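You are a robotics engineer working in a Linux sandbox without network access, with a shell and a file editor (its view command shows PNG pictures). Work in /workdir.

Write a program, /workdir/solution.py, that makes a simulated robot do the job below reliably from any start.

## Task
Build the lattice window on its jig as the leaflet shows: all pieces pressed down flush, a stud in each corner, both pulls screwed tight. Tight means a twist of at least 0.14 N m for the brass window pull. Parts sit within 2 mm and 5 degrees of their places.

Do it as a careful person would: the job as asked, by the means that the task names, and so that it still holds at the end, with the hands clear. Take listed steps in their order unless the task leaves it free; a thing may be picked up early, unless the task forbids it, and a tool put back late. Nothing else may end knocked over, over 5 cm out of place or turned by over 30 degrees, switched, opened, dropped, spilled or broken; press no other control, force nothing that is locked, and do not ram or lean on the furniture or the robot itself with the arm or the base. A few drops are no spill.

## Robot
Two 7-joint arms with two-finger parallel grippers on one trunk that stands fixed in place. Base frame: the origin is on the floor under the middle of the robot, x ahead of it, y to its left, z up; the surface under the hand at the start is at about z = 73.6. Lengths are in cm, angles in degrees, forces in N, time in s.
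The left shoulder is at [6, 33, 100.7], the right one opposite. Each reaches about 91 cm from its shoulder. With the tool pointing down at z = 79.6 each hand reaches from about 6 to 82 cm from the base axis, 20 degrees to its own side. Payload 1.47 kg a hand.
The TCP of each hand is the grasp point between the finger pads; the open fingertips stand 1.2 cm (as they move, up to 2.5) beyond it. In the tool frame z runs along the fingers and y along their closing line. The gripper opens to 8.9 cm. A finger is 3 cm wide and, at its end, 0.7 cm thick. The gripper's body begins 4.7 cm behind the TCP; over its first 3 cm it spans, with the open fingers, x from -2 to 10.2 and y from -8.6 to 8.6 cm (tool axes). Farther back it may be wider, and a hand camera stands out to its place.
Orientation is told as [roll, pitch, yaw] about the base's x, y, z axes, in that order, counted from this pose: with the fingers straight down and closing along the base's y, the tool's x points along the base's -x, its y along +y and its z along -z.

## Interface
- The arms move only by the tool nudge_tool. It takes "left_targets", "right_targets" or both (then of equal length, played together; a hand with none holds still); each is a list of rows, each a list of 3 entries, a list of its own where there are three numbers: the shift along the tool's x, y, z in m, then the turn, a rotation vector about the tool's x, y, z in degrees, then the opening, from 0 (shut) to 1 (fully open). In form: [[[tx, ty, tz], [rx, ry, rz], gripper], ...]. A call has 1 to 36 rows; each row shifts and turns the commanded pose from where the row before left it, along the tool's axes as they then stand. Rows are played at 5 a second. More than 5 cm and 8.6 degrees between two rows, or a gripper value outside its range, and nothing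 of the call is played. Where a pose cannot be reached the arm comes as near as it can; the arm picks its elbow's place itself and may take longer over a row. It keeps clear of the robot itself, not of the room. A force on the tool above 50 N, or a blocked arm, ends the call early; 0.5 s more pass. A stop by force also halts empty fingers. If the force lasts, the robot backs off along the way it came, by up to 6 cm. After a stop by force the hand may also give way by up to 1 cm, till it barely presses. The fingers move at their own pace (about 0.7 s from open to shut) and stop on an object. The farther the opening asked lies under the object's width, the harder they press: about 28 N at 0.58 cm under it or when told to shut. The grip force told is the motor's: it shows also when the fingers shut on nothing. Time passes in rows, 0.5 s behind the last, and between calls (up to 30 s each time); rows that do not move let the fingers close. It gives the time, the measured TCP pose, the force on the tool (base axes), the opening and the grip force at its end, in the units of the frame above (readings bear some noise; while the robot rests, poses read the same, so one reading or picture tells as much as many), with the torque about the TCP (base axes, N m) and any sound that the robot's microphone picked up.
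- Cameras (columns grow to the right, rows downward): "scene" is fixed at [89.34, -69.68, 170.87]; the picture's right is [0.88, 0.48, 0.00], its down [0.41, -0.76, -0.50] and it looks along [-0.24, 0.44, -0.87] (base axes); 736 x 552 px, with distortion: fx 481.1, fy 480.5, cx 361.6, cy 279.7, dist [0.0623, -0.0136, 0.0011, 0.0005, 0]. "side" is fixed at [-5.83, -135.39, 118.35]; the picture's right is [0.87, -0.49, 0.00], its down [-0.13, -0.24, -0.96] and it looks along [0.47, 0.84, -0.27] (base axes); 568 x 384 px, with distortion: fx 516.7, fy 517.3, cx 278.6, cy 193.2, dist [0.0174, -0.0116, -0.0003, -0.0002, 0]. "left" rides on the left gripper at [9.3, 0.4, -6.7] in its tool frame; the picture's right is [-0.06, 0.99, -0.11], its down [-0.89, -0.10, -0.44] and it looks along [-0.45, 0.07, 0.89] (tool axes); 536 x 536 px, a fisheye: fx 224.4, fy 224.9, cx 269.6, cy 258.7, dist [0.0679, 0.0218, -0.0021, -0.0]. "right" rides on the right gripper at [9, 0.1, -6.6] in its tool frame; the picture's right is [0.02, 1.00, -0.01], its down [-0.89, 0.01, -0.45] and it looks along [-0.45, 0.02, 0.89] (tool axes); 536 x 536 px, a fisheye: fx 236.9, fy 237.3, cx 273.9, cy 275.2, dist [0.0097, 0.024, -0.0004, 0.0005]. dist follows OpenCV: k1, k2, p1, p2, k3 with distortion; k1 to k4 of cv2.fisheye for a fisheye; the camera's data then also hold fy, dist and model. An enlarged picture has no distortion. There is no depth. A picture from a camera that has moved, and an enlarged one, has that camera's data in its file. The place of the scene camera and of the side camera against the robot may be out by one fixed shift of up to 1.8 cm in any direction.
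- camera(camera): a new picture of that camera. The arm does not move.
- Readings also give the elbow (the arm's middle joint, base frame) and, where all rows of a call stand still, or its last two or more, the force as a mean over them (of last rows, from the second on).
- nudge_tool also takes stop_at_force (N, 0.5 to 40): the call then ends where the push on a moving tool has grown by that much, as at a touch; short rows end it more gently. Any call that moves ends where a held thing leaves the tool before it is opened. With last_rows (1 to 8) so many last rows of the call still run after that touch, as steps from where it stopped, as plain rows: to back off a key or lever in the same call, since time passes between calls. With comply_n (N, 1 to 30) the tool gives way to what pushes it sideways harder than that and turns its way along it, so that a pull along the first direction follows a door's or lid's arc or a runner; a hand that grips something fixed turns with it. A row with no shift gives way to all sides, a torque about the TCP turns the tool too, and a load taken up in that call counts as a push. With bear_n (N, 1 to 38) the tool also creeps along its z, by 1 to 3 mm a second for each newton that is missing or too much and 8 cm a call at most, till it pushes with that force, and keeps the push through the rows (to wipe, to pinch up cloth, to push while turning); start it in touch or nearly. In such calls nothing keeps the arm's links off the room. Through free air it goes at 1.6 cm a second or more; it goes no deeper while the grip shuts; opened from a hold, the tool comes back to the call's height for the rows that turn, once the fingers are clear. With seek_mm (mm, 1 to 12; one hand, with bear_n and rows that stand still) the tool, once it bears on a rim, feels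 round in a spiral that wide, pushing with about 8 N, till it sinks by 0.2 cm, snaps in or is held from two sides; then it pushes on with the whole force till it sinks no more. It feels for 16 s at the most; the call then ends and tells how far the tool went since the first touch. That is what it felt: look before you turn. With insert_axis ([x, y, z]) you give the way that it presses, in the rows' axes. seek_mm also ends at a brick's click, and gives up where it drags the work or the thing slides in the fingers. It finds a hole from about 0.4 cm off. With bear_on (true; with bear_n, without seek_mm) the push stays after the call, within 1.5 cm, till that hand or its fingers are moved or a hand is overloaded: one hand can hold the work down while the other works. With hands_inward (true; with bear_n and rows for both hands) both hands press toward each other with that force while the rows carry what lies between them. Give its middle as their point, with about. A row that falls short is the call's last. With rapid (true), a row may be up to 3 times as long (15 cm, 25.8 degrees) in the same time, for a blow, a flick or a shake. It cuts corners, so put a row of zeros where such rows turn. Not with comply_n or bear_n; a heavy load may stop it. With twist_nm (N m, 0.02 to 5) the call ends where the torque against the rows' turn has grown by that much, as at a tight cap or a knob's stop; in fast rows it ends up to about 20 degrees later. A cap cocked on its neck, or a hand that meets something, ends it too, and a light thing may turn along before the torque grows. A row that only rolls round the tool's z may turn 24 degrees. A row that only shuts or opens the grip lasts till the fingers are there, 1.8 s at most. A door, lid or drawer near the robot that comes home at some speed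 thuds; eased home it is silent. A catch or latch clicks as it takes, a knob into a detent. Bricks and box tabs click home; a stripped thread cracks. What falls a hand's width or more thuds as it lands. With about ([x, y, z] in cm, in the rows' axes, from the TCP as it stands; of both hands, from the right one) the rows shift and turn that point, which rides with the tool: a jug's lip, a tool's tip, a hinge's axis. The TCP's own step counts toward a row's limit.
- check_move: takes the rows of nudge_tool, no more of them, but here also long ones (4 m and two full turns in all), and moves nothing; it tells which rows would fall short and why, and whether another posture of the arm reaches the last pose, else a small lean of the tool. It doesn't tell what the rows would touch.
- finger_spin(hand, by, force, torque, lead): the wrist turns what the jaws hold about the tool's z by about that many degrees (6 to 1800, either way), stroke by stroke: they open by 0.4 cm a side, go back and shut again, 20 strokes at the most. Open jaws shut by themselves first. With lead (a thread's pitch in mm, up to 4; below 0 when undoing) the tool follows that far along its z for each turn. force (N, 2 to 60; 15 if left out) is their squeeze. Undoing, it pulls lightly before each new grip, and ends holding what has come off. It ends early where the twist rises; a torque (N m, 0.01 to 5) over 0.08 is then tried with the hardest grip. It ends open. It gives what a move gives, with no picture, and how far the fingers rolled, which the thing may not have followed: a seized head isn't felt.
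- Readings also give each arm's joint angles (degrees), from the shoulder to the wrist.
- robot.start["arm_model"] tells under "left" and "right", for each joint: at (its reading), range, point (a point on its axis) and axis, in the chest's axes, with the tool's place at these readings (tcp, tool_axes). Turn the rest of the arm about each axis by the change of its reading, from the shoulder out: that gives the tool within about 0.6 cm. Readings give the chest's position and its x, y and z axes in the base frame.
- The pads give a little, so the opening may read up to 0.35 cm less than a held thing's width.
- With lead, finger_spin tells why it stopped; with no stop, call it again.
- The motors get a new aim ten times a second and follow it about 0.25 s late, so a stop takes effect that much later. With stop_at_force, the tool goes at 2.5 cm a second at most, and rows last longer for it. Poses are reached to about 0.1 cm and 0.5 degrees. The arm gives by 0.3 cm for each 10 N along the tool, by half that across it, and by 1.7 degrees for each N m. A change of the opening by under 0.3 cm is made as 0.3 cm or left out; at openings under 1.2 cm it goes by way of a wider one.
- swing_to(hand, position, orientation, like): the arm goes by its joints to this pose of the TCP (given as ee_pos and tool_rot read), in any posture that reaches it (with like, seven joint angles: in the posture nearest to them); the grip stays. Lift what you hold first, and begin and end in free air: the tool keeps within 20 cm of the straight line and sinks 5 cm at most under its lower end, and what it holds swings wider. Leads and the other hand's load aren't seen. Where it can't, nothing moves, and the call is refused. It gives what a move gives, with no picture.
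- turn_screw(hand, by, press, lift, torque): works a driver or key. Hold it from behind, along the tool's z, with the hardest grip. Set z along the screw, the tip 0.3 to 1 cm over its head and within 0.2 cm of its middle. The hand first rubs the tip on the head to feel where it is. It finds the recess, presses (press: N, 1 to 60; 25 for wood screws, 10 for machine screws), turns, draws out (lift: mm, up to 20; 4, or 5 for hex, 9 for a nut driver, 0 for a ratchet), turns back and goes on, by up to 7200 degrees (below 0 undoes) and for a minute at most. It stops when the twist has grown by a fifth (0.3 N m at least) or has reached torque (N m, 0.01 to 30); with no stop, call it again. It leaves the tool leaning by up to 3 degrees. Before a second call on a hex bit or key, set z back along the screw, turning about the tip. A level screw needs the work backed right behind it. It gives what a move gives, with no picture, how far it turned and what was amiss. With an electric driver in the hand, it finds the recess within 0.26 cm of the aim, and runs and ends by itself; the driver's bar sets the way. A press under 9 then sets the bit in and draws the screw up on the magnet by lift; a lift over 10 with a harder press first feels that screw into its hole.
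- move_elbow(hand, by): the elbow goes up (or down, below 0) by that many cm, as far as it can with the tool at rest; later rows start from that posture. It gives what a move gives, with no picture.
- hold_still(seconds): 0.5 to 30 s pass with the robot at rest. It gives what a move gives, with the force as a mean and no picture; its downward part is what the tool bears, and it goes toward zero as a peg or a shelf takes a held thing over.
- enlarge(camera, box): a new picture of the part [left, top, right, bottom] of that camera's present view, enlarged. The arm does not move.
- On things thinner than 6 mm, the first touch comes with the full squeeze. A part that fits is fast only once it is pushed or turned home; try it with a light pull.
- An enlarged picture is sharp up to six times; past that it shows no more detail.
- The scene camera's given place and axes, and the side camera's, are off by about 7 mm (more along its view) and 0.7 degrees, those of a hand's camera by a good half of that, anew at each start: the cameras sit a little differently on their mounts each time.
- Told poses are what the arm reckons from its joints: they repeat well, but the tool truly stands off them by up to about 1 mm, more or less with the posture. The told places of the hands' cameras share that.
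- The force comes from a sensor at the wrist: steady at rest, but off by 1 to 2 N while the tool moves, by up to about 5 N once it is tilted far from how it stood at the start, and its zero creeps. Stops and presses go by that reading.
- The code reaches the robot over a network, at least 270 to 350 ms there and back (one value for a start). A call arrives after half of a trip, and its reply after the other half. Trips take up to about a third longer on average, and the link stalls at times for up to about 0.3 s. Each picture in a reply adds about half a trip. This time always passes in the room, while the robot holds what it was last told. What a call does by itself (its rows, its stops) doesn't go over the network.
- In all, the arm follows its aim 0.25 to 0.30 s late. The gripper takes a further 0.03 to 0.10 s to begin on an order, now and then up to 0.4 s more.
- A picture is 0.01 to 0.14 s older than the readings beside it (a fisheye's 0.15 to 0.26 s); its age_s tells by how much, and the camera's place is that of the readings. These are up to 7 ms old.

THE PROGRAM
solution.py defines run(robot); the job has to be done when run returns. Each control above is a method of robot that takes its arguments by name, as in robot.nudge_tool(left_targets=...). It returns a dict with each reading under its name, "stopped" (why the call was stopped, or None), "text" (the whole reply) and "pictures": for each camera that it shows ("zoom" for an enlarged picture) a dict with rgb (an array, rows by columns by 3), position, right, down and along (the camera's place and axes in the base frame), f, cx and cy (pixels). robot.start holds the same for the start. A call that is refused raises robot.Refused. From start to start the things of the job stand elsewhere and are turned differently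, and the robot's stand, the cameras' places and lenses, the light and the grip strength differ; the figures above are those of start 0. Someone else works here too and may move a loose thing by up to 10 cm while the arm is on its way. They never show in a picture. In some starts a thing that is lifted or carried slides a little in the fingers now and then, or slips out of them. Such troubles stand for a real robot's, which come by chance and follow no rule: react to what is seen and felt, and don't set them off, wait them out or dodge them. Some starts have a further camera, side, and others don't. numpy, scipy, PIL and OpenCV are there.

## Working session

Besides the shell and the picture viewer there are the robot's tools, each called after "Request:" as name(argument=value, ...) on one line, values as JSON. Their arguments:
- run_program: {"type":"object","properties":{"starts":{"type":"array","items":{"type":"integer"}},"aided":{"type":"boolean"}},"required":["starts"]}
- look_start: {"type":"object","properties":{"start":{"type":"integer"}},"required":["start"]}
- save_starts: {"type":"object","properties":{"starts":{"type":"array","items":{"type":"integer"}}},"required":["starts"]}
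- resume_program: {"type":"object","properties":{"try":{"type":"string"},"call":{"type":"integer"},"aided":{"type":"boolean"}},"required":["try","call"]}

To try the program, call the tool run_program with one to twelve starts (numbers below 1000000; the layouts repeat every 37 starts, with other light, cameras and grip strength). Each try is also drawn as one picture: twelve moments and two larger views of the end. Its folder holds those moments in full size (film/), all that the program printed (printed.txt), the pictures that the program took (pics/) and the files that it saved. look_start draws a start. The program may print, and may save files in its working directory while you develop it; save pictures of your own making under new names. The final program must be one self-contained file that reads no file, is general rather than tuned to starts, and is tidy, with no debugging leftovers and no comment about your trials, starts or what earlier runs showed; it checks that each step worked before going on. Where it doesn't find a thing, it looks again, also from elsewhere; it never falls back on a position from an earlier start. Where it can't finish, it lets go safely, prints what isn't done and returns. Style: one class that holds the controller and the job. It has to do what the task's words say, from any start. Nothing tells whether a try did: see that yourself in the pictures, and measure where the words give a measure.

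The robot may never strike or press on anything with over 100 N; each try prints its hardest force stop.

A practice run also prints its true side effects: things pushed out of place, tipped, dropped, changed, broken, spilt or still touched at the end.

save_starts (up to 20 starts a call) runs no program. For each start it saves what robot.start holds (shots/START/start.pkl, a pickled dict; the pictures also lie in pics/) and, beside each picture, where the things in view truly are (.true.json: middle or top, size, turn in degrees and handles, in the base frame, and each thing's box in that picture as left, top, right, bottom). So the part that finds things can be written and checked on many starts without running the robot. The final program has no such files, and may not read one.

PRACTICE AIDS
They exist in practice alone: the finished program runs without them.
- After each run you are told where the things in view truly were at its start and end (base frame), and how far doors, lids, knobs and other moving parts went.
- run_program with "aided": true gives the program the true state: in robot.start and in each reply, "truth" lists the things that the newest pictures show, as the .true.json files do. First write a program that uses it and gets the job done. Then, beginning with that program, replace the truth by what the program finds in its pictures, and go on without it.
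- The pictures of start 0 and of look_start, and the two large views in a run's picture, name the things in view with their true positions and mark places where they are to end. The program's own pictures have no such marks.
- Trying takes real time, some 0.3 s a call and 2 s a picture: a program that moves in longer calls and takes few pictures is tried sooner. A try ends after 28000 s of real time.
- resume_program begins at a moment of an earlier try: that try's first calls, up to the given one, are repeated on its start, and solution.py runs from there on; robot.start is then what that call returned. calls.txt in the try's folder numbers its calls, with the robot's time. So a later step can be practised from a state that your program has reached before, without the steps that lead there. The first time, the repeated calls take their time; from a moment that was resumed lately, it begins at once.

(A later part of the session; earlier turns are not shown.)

```bash
cd /workdir && cat src/a_geometry.py src/b_models.py src/c_vision.py
```

```text
"""Builds the lattice window on its jig with a two-armed robot.

Lengths are in cm, angles in degrees and poses are 4 x 4 matrices. Every part
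is a set of convex solids, and is located by fitting its outline to the
pictures of the hand cameras.
"""
import functools
import itertools
import operator
from types import SimpleNamespace as Record

import cv2
import numpy as np
from scipy import ndimage
from scipy.optimize import linear_sum_assignment
from scipy.spatial.distance import cdist
from scipy.spatial.transform import Rotation

X, Y, Z = np.eye(3)
inverse = np.linalg.inv
norm = np.linalg.norm


# ---------------------------------------------------------------- geometry

def shift(x, y, z):
    pose = np.eye(4)
    pose[:3, 3] = x, y, z
    return pose


def turn(vector):
    """The pose that turns by a rotation vector."""
    pose = np.eye(4)
    pose[:3, :3] = cv2.Rodrigues(np.radians(np.asarray(vector, float)))[0]
    return pose


def turn_of(pose):
    return Rotation.from_matrix(pose[:3, :3]).as_rotvec(degrees=True)


def turn_between(a, b):
    """The smallest rotation vector that takes direction a to direction b."""
    axis = np.cross(a, b)
    angle = np.degrees(np.arctan2(norm(axis), np.dot(a, b)))
    if norm(axis) < 1e-9:
        axis = np.cross(a, X if abs(a[0]) < 0.9 else Y)
    return axis / norm(axis) * angle


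def angle_between(a, b):
    return norm(turn_between(a, b))


def heading(vector):
    return np.degrees(np.arctan2(vector[1], vector[0]))


def wrap(angle):
    return (angle + 180) % 360 - 180


def apply(pose, points):
    return np.asarray(points, float) @ pose[:3, :3].T + pose[:3, 3]


def raised(pose, height):
    return shift(0, 0, height) @ pose


def nudged(pose, change):
    """The pose shifted and turned by six numbers, in its own axes."""
    return pose @ shift(*change[:3]) @ turn(change[3:6])


def blend(start, goal, count):
    """So many evenly spaced poses after start, the last of them the goal."""
    move, twist = goal[:3, 3] - start[:3, 3], turn_of(inverse(start) @ goal)
    return [shift(*move * k / count) @ start @ turn(twist * k / count) for k in range(1, count + 1)]


def spaced(start, goal, step):
    """Poses after start up to the goal, a step apart at the most; none if the two coincide."""
    return blend(start, goal, int(np.ceil(norm((goal - start)[:3, 3]) / step - 1e-6)))


def box(xs, ys, zs):
    return np.array(list(itertools.product(xs, ys, zs)), float)


def lathe(*rings):
    """A round convex solid from (radius, height) rings."""
    angles = np.arange(20) * np.pi / 10
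    return np.array([[r * np.cos(a), r * np.sin(a), z] for r, z in rings for a in angles])


# ---------------------------------------------------------------- the kit

HEIGHT = 1.8                                   # of every wooden piece
BOARD = 1.2                                    # the jig's board above the table
FLUSH = 0.25                                   # the most that a seated part may feel proud
TIGHT = 0.26                                   # N m, well over the 0.14 that a pull needs
MOST_SETBACKS = 9                              # for one part, before the robot gives up
LONG_TEETH = (-11.0, -6.6, -2.2, 2.2, 6.6, 11.0)
SHORT_TEETH = (-6.9, -2.3, 2.3, 6.9)
RACK_HOLES = [(x, 0.0, 2.2) for x in (-12.5, -7.5, -2.5, 2.5, 7.5, 12.5)]


def wooden(name, length, width, height, solids, teeth=()):
    """A wooden shape: origin under its middle, x along it, z up as it is built in."""
    return Record(name=name, length=length, width=width, height=height, solids=solids,
                  teeth=teeth, turned=False, material="warm", spacing=0.4)


def piece(name, length, width):
    """A half-lapped piece; the long ones have their teeth on top, the short ones below."""
    teeth, back, crest = (LONG_TEETH, 0, HEIGHT) if length > 25 else (SHORT_TEETH, HEIGHT, 0)
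    half, sides = (teeth[1] - teeth[0]) / 2 - 0.62, (-width / 2, width / 2)
    shoulder = crest + 0.2 * np.sign(back - crest)
    solids = [box((-length / 2, length / 2), sides, (back, HEIGHT / 2))]
    solids += [np.vstack([box((x - half, x + half), sides, (HEIGHT / 2, shoulder)),
                          box((x - half + 0.2, x + half - 0.2), sides, (crest,))]) for x in teeth]
    return wooden(name, length, width, HEIGHT, solids, teeth)


def turned(name, material, width, pin, head, depths, *sections):
    """A stud or pull: origin at the tip of its pin, z towards its head."""
    return Record(name=name, material=material, width=width, pin=pin, head=head,
                  grips=list(itertools.product((0, -0.9, 0.9), depths)),
                  height=sections[-1][-1][1], solids=[lathe(*rings) for rings in sections],
                  turned=True, spacing=0.2)


def corners_of(shape, pose):
    return apply(pose, np.vstack(shape.solids))


def guide(xs, ys, bevelled_xs, bevelled_ys):
    """The bevelled top of one of the jig's white guides."""
    return np.vstack([box(xs, ys, (0.5,)), box(bevelled_xs, bevelled_ys, (0.8,))])


LONG_FRAME = piece("long frame piece", 30, 2.4)
LONG_BAR = piece("long lattice bar", 30, 1.2)
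SHORT_FRAME = piece("short frame piece", 22, 2.4)
SHORT_BAR = piece("short lattice bar", 22, 1.2)
PIECES = (LONG_FRAME, LONG_BAR, SHORT_FRAME, SHORT_BAR)
RACK = wooden("rack", 29, 3.6, 2.2, [box((-14.5, 14.5), (-1.8, 1.8), (0, 2.2))])
STUD = turned("stud", "dark", 1.6, 1.5, 2.0, (0.6, 0.33, 0.08),
              [(0.22, 0), (0.39, 0.3), (0.39, 1.5)],
              [(0.79, 1.5), (0.79, 2.45), (0.58, 2.8), (0.2, 2.95)])
PULL = turned("pull", "warm", 2.5, 0.8, 2.35, (0.75, 0.3),
              [(0.22, 0), (0.3, 0.1), (0.3, 0.8)], [(1.1, 0.8), (1.1, 1.0)],
              [(0.5, 1.0), (0.5, 1.6)], [(1.02, 1.6), (1.26, 1.85), (1.26, 2.85), (1.02, 3.1)])

MOUTHS = [Record(solids=[lathe((radius, 0))], material="dark", spacing=0.1) for radius in (0.31, 0.4, 0.47)]
LEAFLET = [np.vstack([box((0.4,), (-21, 21), (0.6,)), box((17,), (-21, 21), (27,))])]

# The jig's frame: origin on the middle of its board, x along the short pieces.
QUARTER = [guide((0.62, 3.98), (10, 12), (0.92, 3.68), (10.3, 11.7)),
           guide((5.22, 8.58), (10, 12), (5.52, 8.28), (10.3, 11.7)),
           guide((11.02, 12.02), (8, 14), (11.32, 11.72), (8.3, 13.7))]
END_GUIDE = guide((-11, 11), (15.02, 16.02), (-10.7, 10.7), (15.32, 15.72))
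GUIDES = Record(solids=[solid * [a, b, 1] for solid in QUARTER for a in (1, -1) for b in (1, -1)]
                + [END_GUIDE, END_GUIDE * [1, -1, 1]], material="white", spacing=0.4)

# The leaflet's steps in their order: a shape and its places in the jig's frame.
STEPS = [
    (LONG_FRAME, [shift(x, 0, 0) @ turn(90 * Z) for x in (9.8, -9.8)]),
    (LONG_BAR, [shift(x, 0, 0) @ turn(90 * Z) for x in (4.6, 0, -4.6)]),
    (SHORT_FRAME, [shift(0, y, 0) for y in (-13.8, 13.8)]),
    (SHORT_BAR, [shift(0, y, 0) for y in (-8.8, -4.4, 0, 4.4, 8.8)]),
    (STUD, [shift(x, y, HEIGHT - STUD.pin) for x in (9.8, -9.8) for y in (-13.8, 13.8)]),
    (PULL, [shift(0, y, HEIGHT - PULL.pin) for y in (-13.8, 13.8)]),
]


# ---------------------------------------------------------------- the hand

HANDS = {"right": -1, "left": 1}
DOWN = np.diag([-1.0, 1, -1, 1])
FULL_OPENING = 8.9


def tip_depth(opening):
    """How far the fingertips stand beyond the TCP."""
    return float(np.interp(opening, [0, 1.2, 2.4, 4, 6, 8.9], [2.41, 2.5, 2.5, 2.38, 2.1, 1.2]))


def tool_pose(position, yaw, pitch=0.0):
    """Fingers down; a positive pitch leans the wrist away from the camera's side."""
    return shift(*position) @ turn(yaw * Z) @ turn(pitch * Y) @ DOWN


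def hand_solids(opening):
    """The fingers, their links and the gripper's body, in the tool's frame."""
    pad, tip = opening / 2, tip_depth(opening)
    finger = [box((-1.5, 1.5), (pad, pad + 0.7), (tip - 1.1, tip)),
              box((-1.5, 1.5), (pad, pad + 1.25), (tip - 4.3, tip - 1.1)),
              np.vstack([box((-1.5, 1.5), (pad, pad + 1.5), (tip - 4.3,)),
                         box((-1.0, 1.0), (pad, 6.3 + 0.26 * opening), (-6.5, tip - 7.4))])]
    body = np.vstack([box((-2.2, 2.2), (-5.4, 5.4), (-4.5,)), box((-3.3, 3.3), (-6, 6), (-13,))])
    return [solid * [1, side, 1] for solid in finger for side in (1, -1)] + [body]


# ---------------------------------------------------------------- pictures

def camera_pose(picture):
    pose = shift(*picture["position"])
    axes = np.column_stack([picture["right"], picture["down"], picture["along"]])
    pose[:3, :3] = Rotation.from_matrix(axes).as_matrix()
    return pose


def make_view(picture):
    """A picture with its camera and a channel and a mask for each material."""
    rgb = cv2.GaussianBlur(picture["rgb"].astype(np.float32), (0, 0), 0.7)
    red, green, blue = cv2.split(rgb)
    high, low = rgb.max(2), rgb.min(2)
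    grey = (low > 0.72 * high) & (low > 45)
    if grey.sum() < 100:
        grey = np.ones_like(grey)
    grey &= low >= np.percentile(low[grey], 40)
    blue = blue * float(np.percentile(red[grey] / (blue[grey] + 1), 35))
    green = green * float(np.percentile(red[grey] / (green[grey] + 1), 35))
    tint = np.log(np.dstack([(red + 4) / (blue + 4), (red + 4) / (green + 4)]))
    level = max(float(np.median(low[grey])), 100.0)
    warmth = (red - blue) / (red + blue + 25)
    channels = {"warm": red - blue, "white": low, "dark": -np.minimum(high, 0.8 * level)}
    masks = {"warm": warmth > 0.13, "dark": high < 0.27 * level}
    lens = {key: value for key, value in picture.items() if key != "rgb"}
    pose = camera_pose(picture)
    return Record(lens=lens, told=pose, pose=pose, rgb=rgb, level=level, tint=tint, channels=channels,
                  masks=masks, clear=np.ones(low.shape, bool))


def project(view, points, pose=None):
    """The pixels at which points of the base frame appear."""
    pose = view.pose if pose is None else pose
    x, y, z = np.moveaxis((np.asarray(points) - pose[:3, 3]) @ pose[:3, :3], -1, 0)
    lens = view.lens
    if lens.get("model") == "fisheye":
        radius = np.hypot(x, y) + 1e-9
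        angle = np.minimum(np.arctan2(radius, z), 1.6)
        scale = angle * np.polyval([*lens["dist"][::-1], 1], angle ** 2) / radius
    else:
        scale = 1 / np.maximum(z, 0.05 * np.hypot(x, y) + 1e-6)
        if lens.get("model") == "radial":
            square = np.minimum((x * x + y * y) * scale ** 2, 2)
            scale = scale * (1 + square * (lens["dist"][0] + square * lens["dist"][1]))
    return np.stack([x * scale * lens["f"] + lens["cx"],
                     y * scale * lens.get("fy", lens["f"]) + lens["cy"]], -1)


def sample(image, pixels):
    """An image's values at a list or grid of pixels; zero outside it."""
    pixels = np.asarray(pixels, np.float32)
    if pixels.size == 0:
        return np.zeros(pixels.shape[:-1], np.float32)
    values = cv2.remap(np.asarray(image, np.float32), pixels.reshape(len(pixels), -1, 2),
                       None, cv2.INTER_LINEAR)
    return values.reshape(pixels.shape[:-1] + image.shape[2:])


def grown(mask, pixels):
    disc = cv2.getStructuringElement(cv2.MORPH_ELLIPSE, (2 * pixels + 1, 2 * pixels + 1))
    return cv2.dilate(mask.astype(np.uint8), disc) > 0


def rim(view, solid, spacing):
    """Points along the outline of a convex solid, and the outline's direction at each."""
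    rays = solid - view.pose[:3, 3]
    middle = (rays / norm(rays, axis=1, keepdims=True)).mean(0)
    local = rays @ turn(turn_between(Z, middle))[:3, :3]
    flat = local[:, :2] / np.maximum(local[:, 2:], 1e-3) * 1000
    corners = solid[cv2.convexHull(flat.astype(np.float32), returnPoints=False).ravel()]
    sides = np.roll(corners, -1, 0) - corners
    counts = np.ceil(norm(sides, axis=1) / spacing + 1e-6).astype(int)
    side = np.repeat(np.arange(len(corners)), counts)
    steps = sides[side] / counts[side, None]
    index = np.arange(len(side)) - (np.cumsum(counts) - counts)[side]
    return corners[side] + steps * index[:, None], steps


def silhouette(view, solids, pose=np.eye(4)):
    mask = np.zeros(view.clear.shape, np.uint8)
    for solid in solids:
        pixels = project(view, rim(view, apply(pose, solid), 1.0)[0])
        cv2.fillPoly(mask, [np.round(pixels * 8).astype(np.int32)], 1, shift=3)
    return mask > 0


def within(view, solids, points):
    """Which points a view shows inside the outline of one of the convex solids."""
    rays = points - view.pose[:3, 3]
    inside = np.zeros(len(points), bool)
    for solid in solids:
        corners, sides = rim(view, solid, 100)
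        walls = np.cross(corners - view.pose[:3, 3], sides)
        inside |= (rays @ walls.T > 0.003 * norm(walls, axis=1)).all(1)
    return inside


def match_outline(view, shape, pose, reach, hidden=None):
    """Pairs points on a shape's outline with the picture's edges, within reach (cm) of them."""
    solids = [apply(pose, solid) for solid in shape.solids]
    rims = [rim(view, solid, shape.spacing) for solid in solids]
    steps = np.vstack([step for _, step in rims])
    points = np.vstack([start for start, _ in rims]) + steps / 2
    pixels = project(view, points)
    along = project(view, points + 0.05 * steps) - pixels
    normals = along[:, ::-1] * [1, -1] / (norm(along, axis=1, keepdims=True) + 1e-12)
    usable = view.clear if hidden is None else view.clear & ~hidden
    keep = sample(silhouette(view, solids), pixels + 2 * normals) < 0.5
    keep &= (sample(usable, pixels) > 0.99) & ~within(view, solids, points)
    points, pixels, normals = points[keep], pixels[keep], normals[keep]
    match = Record(view=view, points=points, pixels=pixels, normals=normals, sought=len(points))
    if not len(points):
        return match
    limit = np.clip(reach * view.lens["f"] / norm(points - view.pose[:3, 3], axis=1), 3, 60)
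    offsets = np.arange(-np.ceil(limit.max()) - 2, np.ceil(limit.max()) + 2.1, 0.5)
    lines = pixels[:, None] + offsets[:, None] * normals[:, None]
    profile = sample(view.channels[shape.material], lines)
    valid = sample(usable, lines) > 0.99
    drop = (profile[:, :-4] - profile[:, 4:]) * (valid[:, :-4] & valid[:, 4:])
    before, here, after = drop[:, :-2], drop[:, 1:-1], drop[:, 2:]
    offsets = offsets[3:-3]
    nearness = 1 - 0.6 * (offsets / limit[:, None]) ** 2
    score = here * nearness * ((here >= before) & (here >= after) & (nearness >= 0.4))
    row, best = np.arange(len(points)), score.argmax(1)
    before, here, after = before[row, best], here[row, best], after[row, best]
    offset = offsets[best] + 0.25 * (after - before) / np.maximum(2 * here - before - after, 1e-3)
    found = (score[row, best] > 0) & (here > max(7, 0.25 * np.percentile(here, 80)))
    match.points = apply(inverse(pose), points[found])
    match.pixels = (pixels + offset[:, None] * normals)[found]
    match.normals = normals[found]
    return match


def misses(match, pose, camera=None):
    """By how many pixels each matched point lies outside its edge."""
    pixels = project(match.view, apply(pose, match.points), camera)
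    return ((pixels - match.pixels) * match.normals).sum(1)


def solve(residuals, values, spread, steps=3):
    """Robust least squares on pixel residuals; each value is expected within its spread of zero."""
    values, spread = np.array(values, float), np.maximum(spread, 1e-4)
    for _ in range(steps):
        miss = residuals(values)
        if len(miss) < 6:
            break
        slopes = np.column_stack([(residuals(values + 1e-3 * step) - miss) * 1e3
                                  for step in np.eye(len(values))])
        scale = max(0.7, 1.5 * np.median(np.abs(miss)))
        weights = 0.2 / scale ** 2 / (1 + (miss / (2 * scale)) ** 2) ** 2
        normal = slopes.T @ (slopes * weights[:, None]) + np.diag(spread ** -2.0)
        values -= np.linalg.solve(normal, slopes.T @ (weights * miss) + values / spread ** 2)
    return values


def fit_outlines(sights, pose, spread, reaches):
    """Refines a pose from (view, shape, hidden mask) triples.

    Also gives the share of the visible outline that lies on edges.
    """
    change = np.zeros(7)

    def residuals(values):
        moved = nudged(pose, values)
        return np.concatenate([misses(match, moved) for match in matches]) + values[6]

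    for reach in reaches:
        matches = [match_outline(view, shape, nudged(pose, change), reach, hidden)
                   for view, shape, hidden in sights]
        change = solve(residuals, change, [*spread, 0.15])
    sought = max(sum(match.sought for match in matches), 15)
    return nudged(pose, change), (np.abs(residuals(change)) < 2.5).sum() / sought
```

```bash
cd /workdir && cat src/d_finding.py src/e_room.py
```

```text
# ---------------------------------------------------------------- finding things

def plan_grid(xs, ys, z, cell):
    """Points of a level plane; rows run along x and columns along y."""
    x, y = np.meshgrid(np.arange(*xs, cell), np.arange(*ys, cell), indexing="ij")
    return np.stack([x, y, np.full_like(x, z)], -1)


def find_jig(view, height):
    """Searches a view from above for the pattern of white guides on their dark board."""
    cell, half = 0.3, 70
    x, y = view.pose[:2, 3]
    guesses = []
    for z in height + np.array([-1.5, 0, 1.5]):
        grid = plan_grid((x - 42, x + 42), (y - 48, y + 48), z + 0.6, cell)
        plan = sample(view.channels["white"], project(view, grid))
        plan = cv2.morphologyEx(plan, cv2.MORPH_TOPHAT, np.ones((11, 11)))
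        plan = cv2.GaussianBlur(plan, (0, 0), 1)
        for yaw in range(-90, 90, 2):
            pattern = np.zeros((2 * half + 1,) * 2, np.float32)
            for solid in GUIDES.solids:
                corners = apply(turn(yaw * Z), solid)[:, 1::-1] / cell + half
                cv2.fillConvexPoly(pattern, cv2.convexHull(np.round(corners).astype(np.int32)), 1)
            scores = cv2.matchTemplate(plan, pattern, cv2.TM_CCOEFF)
            _, score, _, (column, row) = cv2.minMaxLoc(scores)
            guesses.append((score, *grid[row + half, column + half, :2], z, yaw))
    _, x, y, z, yaw = max(guesses)
    return fit_outlines([(view, GUIDES, None)], shift(x, y, z) @ turn(yaw * Z),
                        [1, 1, 2, 0.5, 0.5, 3], (0.8, 0.5, 0.3, 0.2))


def calibrate(views, jig, height_spread):
    """Finds the jig's pose and how a hand camera truly sits, from views of the guides."""
    values = np.zeros(11)

    def placed(values):
        return nudged(jig, [*values[6:9], 0, 0, values[9]])

    def residuals(values):
        return values[10] + np.concatenate(
            [misses(match, placed(values), nudged(match.view.told, values)) for match in matches])

    for reach in (1.0, 0.7, 0.4, 0.25, 0.15):
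        for view in views:
            view.pose = nudged(view.told, values)
        matches = [match_outline(view, GUIDES, placed(values), reach) for view in views]
        values = solve(residuals, values, [0.4] * 3 + [0.5] * 3 + [2, 2, height_spread, 3, 0.3])
    share = (np.abs(residuals(values)) < 1.5).sum() / max(sum(m.sought for m in matches), 1)
    return placed(values), nudged(np.eye(4), values), share


def agreement(views, images, grid):
    """The mean of per-view images at the points of a grid, and how many views see each point."""
    total, count = np.zeros(grid.shape[:-1], np.float32), np.zeros(grid.shape[:-1], np.float32)
    for view, image in zip(views, images):
        pixels = project(view, grid)
        seen = sample(view.clear, pixels) > 0.99
        total += seen * sample(image, pixels)
        count += seen
    return total / np.maximum(count, 1), count


def sweep(plan, yaws):
    """Yields a plan turned so that each yaw runs along its rows, with the way back."""
    side = int(np.hypot(*plan.shape)) + 2
    for yaw in yaws:
        cos, sin = np.cos(np.radians(yaw)), np.sin(np.radians(yaw))
        back = np.array([[sin, cos, 0], [cos, -sin, 0]])
        back[:, 2] = np.array(plan.shape[::-1]) / 2 - back[:, :2] @ [side / 2, side / 2]
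        flags = cv2.INTER_LINEAR | cv2.WARP_INVERSE_MAP
        yield yaw, cv2.warpAffine(plan, back, (side, side), flags=flags), back


def find_leaflet(views, jig):
    """The middle of the leaflet's lower edge, x pointing behind it; a long dark-to-white step."""
    cell, (x, y, z) = 0.3, jig[:3, 3]
    grid = plan_grid((x + 8, x + 38), (y - 55, y + 55), z - 0.8, cell)
    images = [np.log(np.maximum(view.channels["white"] * ~view.masks["warm"], 90)) for view in views]
    plan = sum(sign * agreement(views, images, grid + 0.5 * sign * X)[0] for sign in (1, -1))
    local = np.abs(apply(inverse(jig), grid))
    plan *= (np.abs(plan) < 1.2) & ((local[..., 0] > 13.5) | (local[..., 1] > 17))
    guesses = []
    for yaw, turned_plan, back in sweep(np.clip(plan, -0.4, 0.4), np.arange(60, 120, 0.75)):
        _, score, _, at = cv2.minMaxLoc(cv2.blur(turned_plan, (int(42 / cell), 2)))
        guesses.append((score, yaw, *(back @ [*at, 1])[::-1] * cell + grid[0, 0, :2]))
    score, yaw, x, y = max(guesses)
    log("leaflet", score, x, y, yaw - 90)
    return shift(x, y, z - BOARD) @ turn((yaw - 90) * Z) if score > 0.12 else None


def covered(view, things, material="warm"):
    """The part of a view that known things of a material fill."""
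    mask = np.zeros(view.clear.shape, bool)
    for thing in things:
        if thing.shape.material == material:
            mask |= silhouette(view, thing.shape.solids, thing.pose)
    return mask


def fill_of(views, shape, pose):
    """The share of a shape's silhouette that shows wood."""
    masks = [silhouette(view, shape.solids, pose) & view.clear for view in views]
    wood = sum((mask & view.masks["warm"]).sum() for view, mask in zip(views, masks))
    return wood / max(sum(mask.sum() for mask in masks), 50)


def rolled(shape, pose, quarters):
    """A piece's pose after it is rolled by quarter turns on the plane that it lies on."""
    height = shape.width if quarters % 2 else shape.height
    return pose @ shift(0, 0, height / 2) @ turn(90 * quarters * X) @ shift(0, 0, -shape.height / 2)


def quarters_of(pose):
    """By how many quarter turns a piece lies rolled."""
    return int(round(heading([pose[2, 2], pose[2, 1]]) / 90)) % 4


def fit_wooden(views, shape, pose, others, level=True, reaches=(0.8, 0.4, 0.2)):
    """Fits a wooden thing near a pose; gives the pose and a score from 0 to 1."""
    line = apply(pose, np.outer(np.linspace(-0.5, 0.5, 9) * shape.length, X))
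    views = [view for view in views if sample(view.clear, project(view, line)).mean() > 0.2]
    views = sorted(views, key=lambda view: norm((view.pose - pose)[:2, 3]))[:4]
    if not views:
        return pose, 0.0
    sights = [(view, shape, grown(covered(view, others), 1)) for view in views]
    spread = [1, 1, 0.05, 0.2, 0.1, 4] if level else [1, 1, 1, 12, 5, 5]
    pose, share = fit_outlines(sights, pose, spread, reaches)
    return pose, share * fill_of(views, shape, pose)


def wood_guesses(views, shapes, known, xs, ys, floor):
    """Places where rectangles of the shapes match the wood seen just above a floor, best first."""
    cell = 0.2
    grid = plan_grid(xs, ys, floor + HEIGHT / 2, cell)
    plan = agreement(views, [view.masks["warm"] for view in views], grid)[0] ** 3
    plan *= 1 - 0.65 * agreement(views, [covered(view, known) for view in views], grid)[0] ** 3
    guesses = []
    for yaw, turned_plan, back in sweep(plan, np.arange(0, 180, 1.5)):
        for shape in shapes:
            length, width = int(shape.length / cell) | 1, int(shape.width / cell + 0.5) | 1
            inner, wider, longer = (cv2.boxFilter(turned_plan, -1, size, normalize=False) for size in
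                                    ((length, width), (length, width + 8), (length + 14, width)))
            score = (inner / (length * width) - 0.8 * (wider - inner) / (8 * length)
                     - 0.5 * (longer - inner) / (14 * width))
            while True:
                _, best, _, (u, v) = cv2.minMaxLoc(score)
                if best < 0.3:
                    break
                score[max(v - 8, 0):v + 9, max(u - 60, 0):u + 61] = 0
                x, y = (back @ [u, v, 1])[::-1] * cell + grid[0, 0, :2]
                guesses.append((best, shape, shift(x, y, floor) @ turn(yaw * Z)))
    return [guess[1:] for guess in sorted(guesses, key=lambda guess: -guess[0])]


def coincide(shape, pose, thing):
    """Whether a wooden shape at a pose would largely lie inside a known thing."""
    if thing.shape.turned:
        return False
    line = np.outer(np.linspace(-0.5, 0.5, 15) * shape.length, X) + shape.height / 2 * Z
    local = np.abs(apply(inverse(thing.pose) @ pose, line) - thing.shape.height / 2 * Z)
    return (local < [thing.shape.length / 2, thing.shape.width / 2 + 0.5, 1.4]).all(1).mean() > 0.35


def unmoved(thing, earlier):
    """Whether a piece lies upright just where it lay before."""
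    ends = np.outer([-0.5, 0.5], thing.shape.length * X)
    local = np.abs(apply(inverse(earlier.pose) @ thing.pose, ends))
    return (np.abs(local - ends[1]) < [0.5, 0.25, 0.3]).all() and not quarters_of(earlier.pose)


def find_wooden(views, wanted, known, xs, ys, floor, level=True):
    """Finds as many of the wanted wooden shapes as the views show, level or lying anyhow."""
    wanted, found, tried = list(wanted), [], []
    shapes = list({shape.name: shape for shape in wanted}.values())
    for shape, guess in wood_guesses(views, shapes, known, xs, ys, floor) if wanted else []:
        spare = [index for index, other in enumerate(wanted) if other is shape]
        rivals = known + found + [thing for thing in tried if thing.shape is shape]
        if not spare or len(tried) > 5 or any(coincide(shape, guess, thing) for thing in rivals):
            continue
        reaches = (0.8, 0.4, 0.2) if level else (1.2, 0.9, 0.6, 0.4, 0.2)
        fits = [fit_wooden(views, shape, rolled(shape, guess, quarters), known + found, level, reaches)
                for quarters in ([0] if level or shape is RACK else np.arange(0, 4, 0.5))]
        pose, score = max(fits, key=lambda fit: fit[1] - 0.03 * bool(quarters_of(fit[0])))
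        log("  wood", shape.name, pose[:3, 3], heading(pose[:3, 0]), np.array([f[1] for f in fits])) if score < 0.7 or not level else None
        if score > (0.58 if level else 0.65) and not any(coincide(shape, pose, thing) for thing in known + found):
            found.append(Record(shape=shape, pose=pose, place=None))
            del wanted[spare[0]]
        else:
            tried.append(Record(shape=shape, pose=guess))
    return found


def yellowness(view, things):
    """How much yellower each pixel on a wooden thing's top is than that wood; NaN elsewhere."""
    image = np.full(view.clear.shape, np.nan)
    for shape, pose in [(thing.shape, thing.pose) for thing in things if not thing.shape.turned]:
        face = box((-0.5, 0.5), (-0.5, 0.5), (1,)) * [shape.length - 0.3, shape.width - 0.3, shape.height]
        top = silhouette(view, [face], pose) & view.clear & view.masks["warm"]
        if top.sum() > 50 and not quarters_of(pose):
            yellow = view.tint[top] @ [1, -3]
            image[top] = np.fmin(image[top], yellow - np.median(yellow))
    return image


def evidence(view, shape, others):
    """For each pixel, from -1 to 1, how much it looks like a stud or a pull."""
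    if shape is STUD:
        shade = -view.channels["dark"] + 1.5 * np.maximum(view.channels["warm"] - 14, 0)
        image = np.clip((0.36 * view.level - shade) / (0.16 * view.level), -1, 1)
        regions, _ = ndimage.label(image < 0.3)
        glints = (np.bincount(regions.ravel()) < (0.11 * view.lens["f"]) ** 2)[regions]
        image[glints & (regions > 0) & (view.channels["warm"] < 30)] = 0.3
        greenness = -cv2.GaussianBlur(view.tint[..., 1], (0, 0), view.lens["f"] / 400)
        image = np.minimum(image, np.maximum((0.1 - greenness) / 0.06, -1))
    else:
        image = np.where(view.masks["warm"], 1.0, -1.0)
        image[view.masks["dark"] & (view.channels["warm"] < 18)] = -0.2
    explained = grown(covered(view, others, shape.material), int(1 + view.lens["f"] / 250))
    image = np.where(explained, np.minimum(image, 0.1), image)
    if shape is PULL:
        yellow = yellowness(view, others)
        bare = ~np.isnan(yellow) & ~grown(covered(view, [other for other in others if other.shape is PULL]), 2)
        image[bare] = np.clip((yellow[bare] - 0.18) / 0.12, -1, 1)
    return (image * view.clear).astype(np.float32)


def head_of(thing):
    return apply(thing.pose, thing.shape.head * Z)


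def axis_pose(shape, head, axis):
    """The pose of a stud or pull with its head at a point and its axis along a direction."""
    return (shift(*head) @ turn(heading(axis) * Z) @ turn(angle_between(Z, axis) * Y)
            @ shift(0, 0, -shape.head))


def pixel_size(view, point):
    """How many cm a pixel of an enlarged view covers at a point."""
    local = apply(inverse(view.pose), point)
    return norm(local) * max(local[2] / norm(local), 0.3) ** 1.5 / view.lens["f"]


def support(views, images, shape, pose):
    """The evidence inside a small shape's silhouette, as square cm a view."""
    vertices = corners_of(shape, pose)
    cuts = np.cumsum([len(solid) for solid in shape.solids])[:-1]
    total = 0.0
    for view, image in zip(views, images):
        pixels = project(view, vertices)
        left, top = np.clip(pixels.min(0), 0, None).astype(int)
        right, bottom = np.clip(pixels.max(0) + 2, 0, None).astype(int)
        patch = image[top:bottom, left:right]
        if patch.size:
            mask = np.zeros(patch.shape, np.uint8)
            for part in np.split(((pixels - [left, top]) * 8).astype(np.int32), cuts):
                cv2.fillConvexPoly(mask, cv2.convexHull(part), 1, shift=3)
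            total += (patch * mask).sum() * view.pixel ** 2
    return total / len(views)


def contrast(view, image, shape, pose):
    """From 0 to 1, how much more a silhouette looks like its shape than the band around it does."""
    inside = silhouette(view, shape.solids, pose)
    band = grown(inside, int(np.clip(0.6 / view.pixel, 3, 30))) & ~inside
    if not inside.any():
        return 0.0
    return (image[inside] > -0.5).mean() - (image[band] > 0.2).mean()


def fit_turned(views, shape, head, others, table):
    """Finds how a stud or pull lies whose head is near a point; gives its pose and a score."""
    images = [evidence(view, shape, others) for view in views]
    for view in views:
        view.pixel = pixel_size(view, head)
    vertices = np.vstack(shape.solids)

    def worth(head, axis):
        pose = axis_pose(shape, head, axis)
        sunk = max(0, table - 0.15 - apply(pose, vertices)[:, 2].min())
        return support(views, images, shape, pose) - 2 * sunk, head, axis

    def climb(best, sizes, leaning=True):
        for size in sizes:
            sideways = turn(turn_between(Z, best[2]))[:3, :2].T if leaning else ()
            for move, lean in [(way, 0) for way in (X, Y, Z)] + [(0, way) for way in sideways]:
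                for sign in (size, -size):
                    axis = best[2] + sign * lean
                    trial = worth(best[1] + sign * move, axis / norm(axis))
                    if trial[0] > best[0]:
                        best = trial
                        break
        return best

    axes = [Z, -Z] + [(turn(yaw * Z) @ turn(tilt * Y))[:3, 2]
                      for tilt in (40, 85, 135) for yaw in range(0, 360, 45)]
    fine, value = (0.2, 0.15, 0.1, 0.1, 0.06, 0.04, 0.03, 0.02), operator.itemgetter(0)
    head = climb(worth(head, Z), (0.6, 0.4, 0.3))[1]
    trials = sorted((climb(worth(head, axis), (0.4, 0.3, 0.2)) for axis in axes), key=value)
    leaning = max((climb(trial, fine) for trial in trials[-4:]), key=value)
    standing = max((climb(worth(leaning[1], axis), fine, False) for axis in (Z, -Z)), key=value)
    pose = axis_pose(shape, *(standing if standing[0] > 0.965 * leaning[0] else leaning)[1:])
    return pose, float(np.mean([contrast(view, image, shape, pose) for view, image in zip(views, images)]))


def track_turned(view, image, shape, pose):
    """Shifts a stud or pull sideways onto its evidence; gives the pose and a score."""
    view.pixel = pixel_size(view, pose[:3, 3])
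    for size, way in itertools.product((0.2, 0.2, 0.1, 0.05, 0.025, 0.012), (X, Y)):
        pose = max((shift(*sign * size * way) @ pose for sign in (0, 1, -1)),
                   key=lambda trial: support([view], [image], shape, trial))
    return pose, contrast(view, image, shape, pose)


def turned_guesses(views, shape, known, xs, ys, table):
    """Points that look like the head of a stud or pull from several views, best first."""
    cell = 0.2
    images = [evidence(view, shape, known) for view in views]
    size, guesses = shape.width / cell, []
    for height in np.arange(0.8, 5.7, 0.6):
        grid = plan_grid(xs, ys, table + height, cell)
        plan, count = agreement(views, images, grid)
        plan = ((plan + 1) / 2) ** 2
        score = cv2.GaussianBlur(plan, (0, 0), 0.25 * size) - cv2.GaussianBlur(plan, (0, 0), 0.8 * size)
        score *= np.interp(count, [0, 1, 2], [0, 0.5, 1])
        peaks = (score == ndimage.maximum_filter(score, 11)) & (score > 0.13)
        guesses += zip(score[peaks], grid[peaks])
    heads = []
    for score, head in sorted(guesses, key=lambda guess: -guess[0]):
        if all(norm((head - other) * [1, 1, 0.5]) > 0.9 * shape.width for _, other in heads):
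            heads.append((score, head))
    return heads[:25]


# ---------------------------------------------------------------- room for the hand

@functools.lru_cache(maxsize=None)
def hand_points(opening):
    """Points on the undersides of the fingers, gripper, camera and wrist, in the tool's frame."""
    pad, tip = opening / 2, tip_depth(opening)
    across, links = np.linspace(-1.5, 1.5, 9), np.linspace(0, 1, 6)[:, None]
    side = np.vstack([
        box(across, (pad, pad + 0.35, pad + 0.7), (tip, tip - 0.55)),
        box(across, (pad, pad + 0.9, pad + 1.25), (tip - 1.1,)),
        box(across[::2], (pad, pad + 1.25), (tip - 2, tip - 3, tip - 4.3)),
        *[(1 - links) * [1.5 * x, pad + 1.5, tip - 4.3] + links * [x, 6.3 + 0.26 * opening, tip - 7.4]
          for x in (-1, 1)]])
    return np.vstack([side, side * [1, -1, 1],
                      box((-2, 0, 2), np.linspace(-5.5, 5.5, 7), (-4.8,)),
                      box((-5.2,), (-1.7, 0, 1.7), (-9, -13.5)),
                      box((9.2, 10.2), (-1.6, 0, 1.6), (-5.9,)),
                      box((7.6, 11.7), (-1.6, 0, 1.6), (-7.9,)),
                      lathe((5.5, -19), (6.5, -24), (6.5, -28))[::2]])


def prism(middle, direction, half_length, half_width, radius, top):
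    """An obstacle: a rounded rectangle that stands on the table."""
    yaw = np.radians(heading(direction))
    return [*middle[:2], np.cos(yaw), np.sin(yaw), half_length, half_width, radius, top]


def prisms_of(thing):
    shape, pose = thing.shape, thing.pose
    if shape.turned:
        return [prism(apply(pose, solid).mean(0), pose[:3, 2],
                      np.ptp(solid[:, 2]) / 2 * norm(pose[:2, 2]) * 0.6, 0, solid[:, 0].max(),
                      apply(pose, solid)[:, 2].max()) for solid in shape.solids]
    across = np.cross(Z, pose[:3, 0])
    cuts = np.linspace(-0.5, 0.5, 2 if abs(pose[2, 0]) < 0.01 else 7) * shape.length
    parts = [apply(pose, box(ends, (-shape.width / 2, shape.width / 2), (0, shape.height)))
             for ends in zip(cuts, cuts[1:])]
    return [prism(part.mean(0), pose[:3, 0], (cuts[1] - cuts[0]) / 2, np.ptp(part @ across) / 2,
                  0, part[:, 2].max()) for part in parts]


def jig_prisms(jig):
    solids = GUIDES.solids + [box((-12.2, 12.2), (-16.2, 16.2), (0,))]
    return [prism(apply(jig, solid).mean(0), jig[:3, 0], *np.ptp(solid[:, :2], axis=0) / 2,
                  0, apply(jig, solid)[:, 2].max()) for solid in solids]


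def gap_to(prisms, points):
    """The least distance of points from obstacles, below zero inside one; 3 cm at the most."""
    points = points[points[:, 2] < prisms[:, 7].max() + 3]
    if not len(points):
        return 3.0
    middle = points[:, :2].mean(0)
    span = norm(points[:, :2] - middle, axis=1).max() + norm(prisms[:, 4:6], axis=1) + 4
    x, y, cos, sin, length, width, radius, top = prisms[norm(prisms[:, :2] - middle, axis=1) < span].T
    dx, dy, above = points[:, :1] - x, points[:, 1:2] - y, points[:, 2:] - top
    a, b = np.abs(dx * cos + dy * sin) - length, np.abs(dy * cos - dx * sin) - width
    beside = np.hypot(np.maximum(a, 0), np.maximum(b, 0)) + np.minimum(np.maximum(a, b), 0) - radius
    gaps = np.hypot(np.maximum(beside, 0), np.maximum(above, 0)) + np.minimum(np.maximum(beside, above), 0)
    return float(gaps.min(initial=3.0))


def backed(pose, distance):
    """A tool's pose raised along its finger pads, as nearly straight up as they allow."""
    up = Z - pose[2, 1] * pose[:3, 1]
    return shift(*distance * up / norm(up)) @ pose


def bar_grasp(along, yaw, pitch, depth, top=HEIGHT):
    """The tool's pose in a piece's frame, its lowest corner so deep under the piece's top."""
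    tip = [along, 0, top - depth + 1.5 * np.sin(np.radians(pitch))]
    return tool_pose(tip, yaw, pitch) @ shift(0, 0, -2.5)


def hole(shape, pose, cost, place=None):
    """A target for a stud or pull, from the pose that it has when seated there."""
    mouth = apply(pose, shape.pin * Z)
    return Record(pose=pose, place=place, mouth=mouth, surface=mouth[2], leeway=shape.pin - 0.5,
                  spins=range(0, 360, 15), cost=cost)


def tipped(shape, pose, angle):
    """A piece's pose when it is tipped over one of its long lower edges."""
    edge = -np.sign(angle) * shape.width / 2
    return pose @ shift(0, edge, 0) @ turn(angle * X) @ shift(0, -edge, 0)
```

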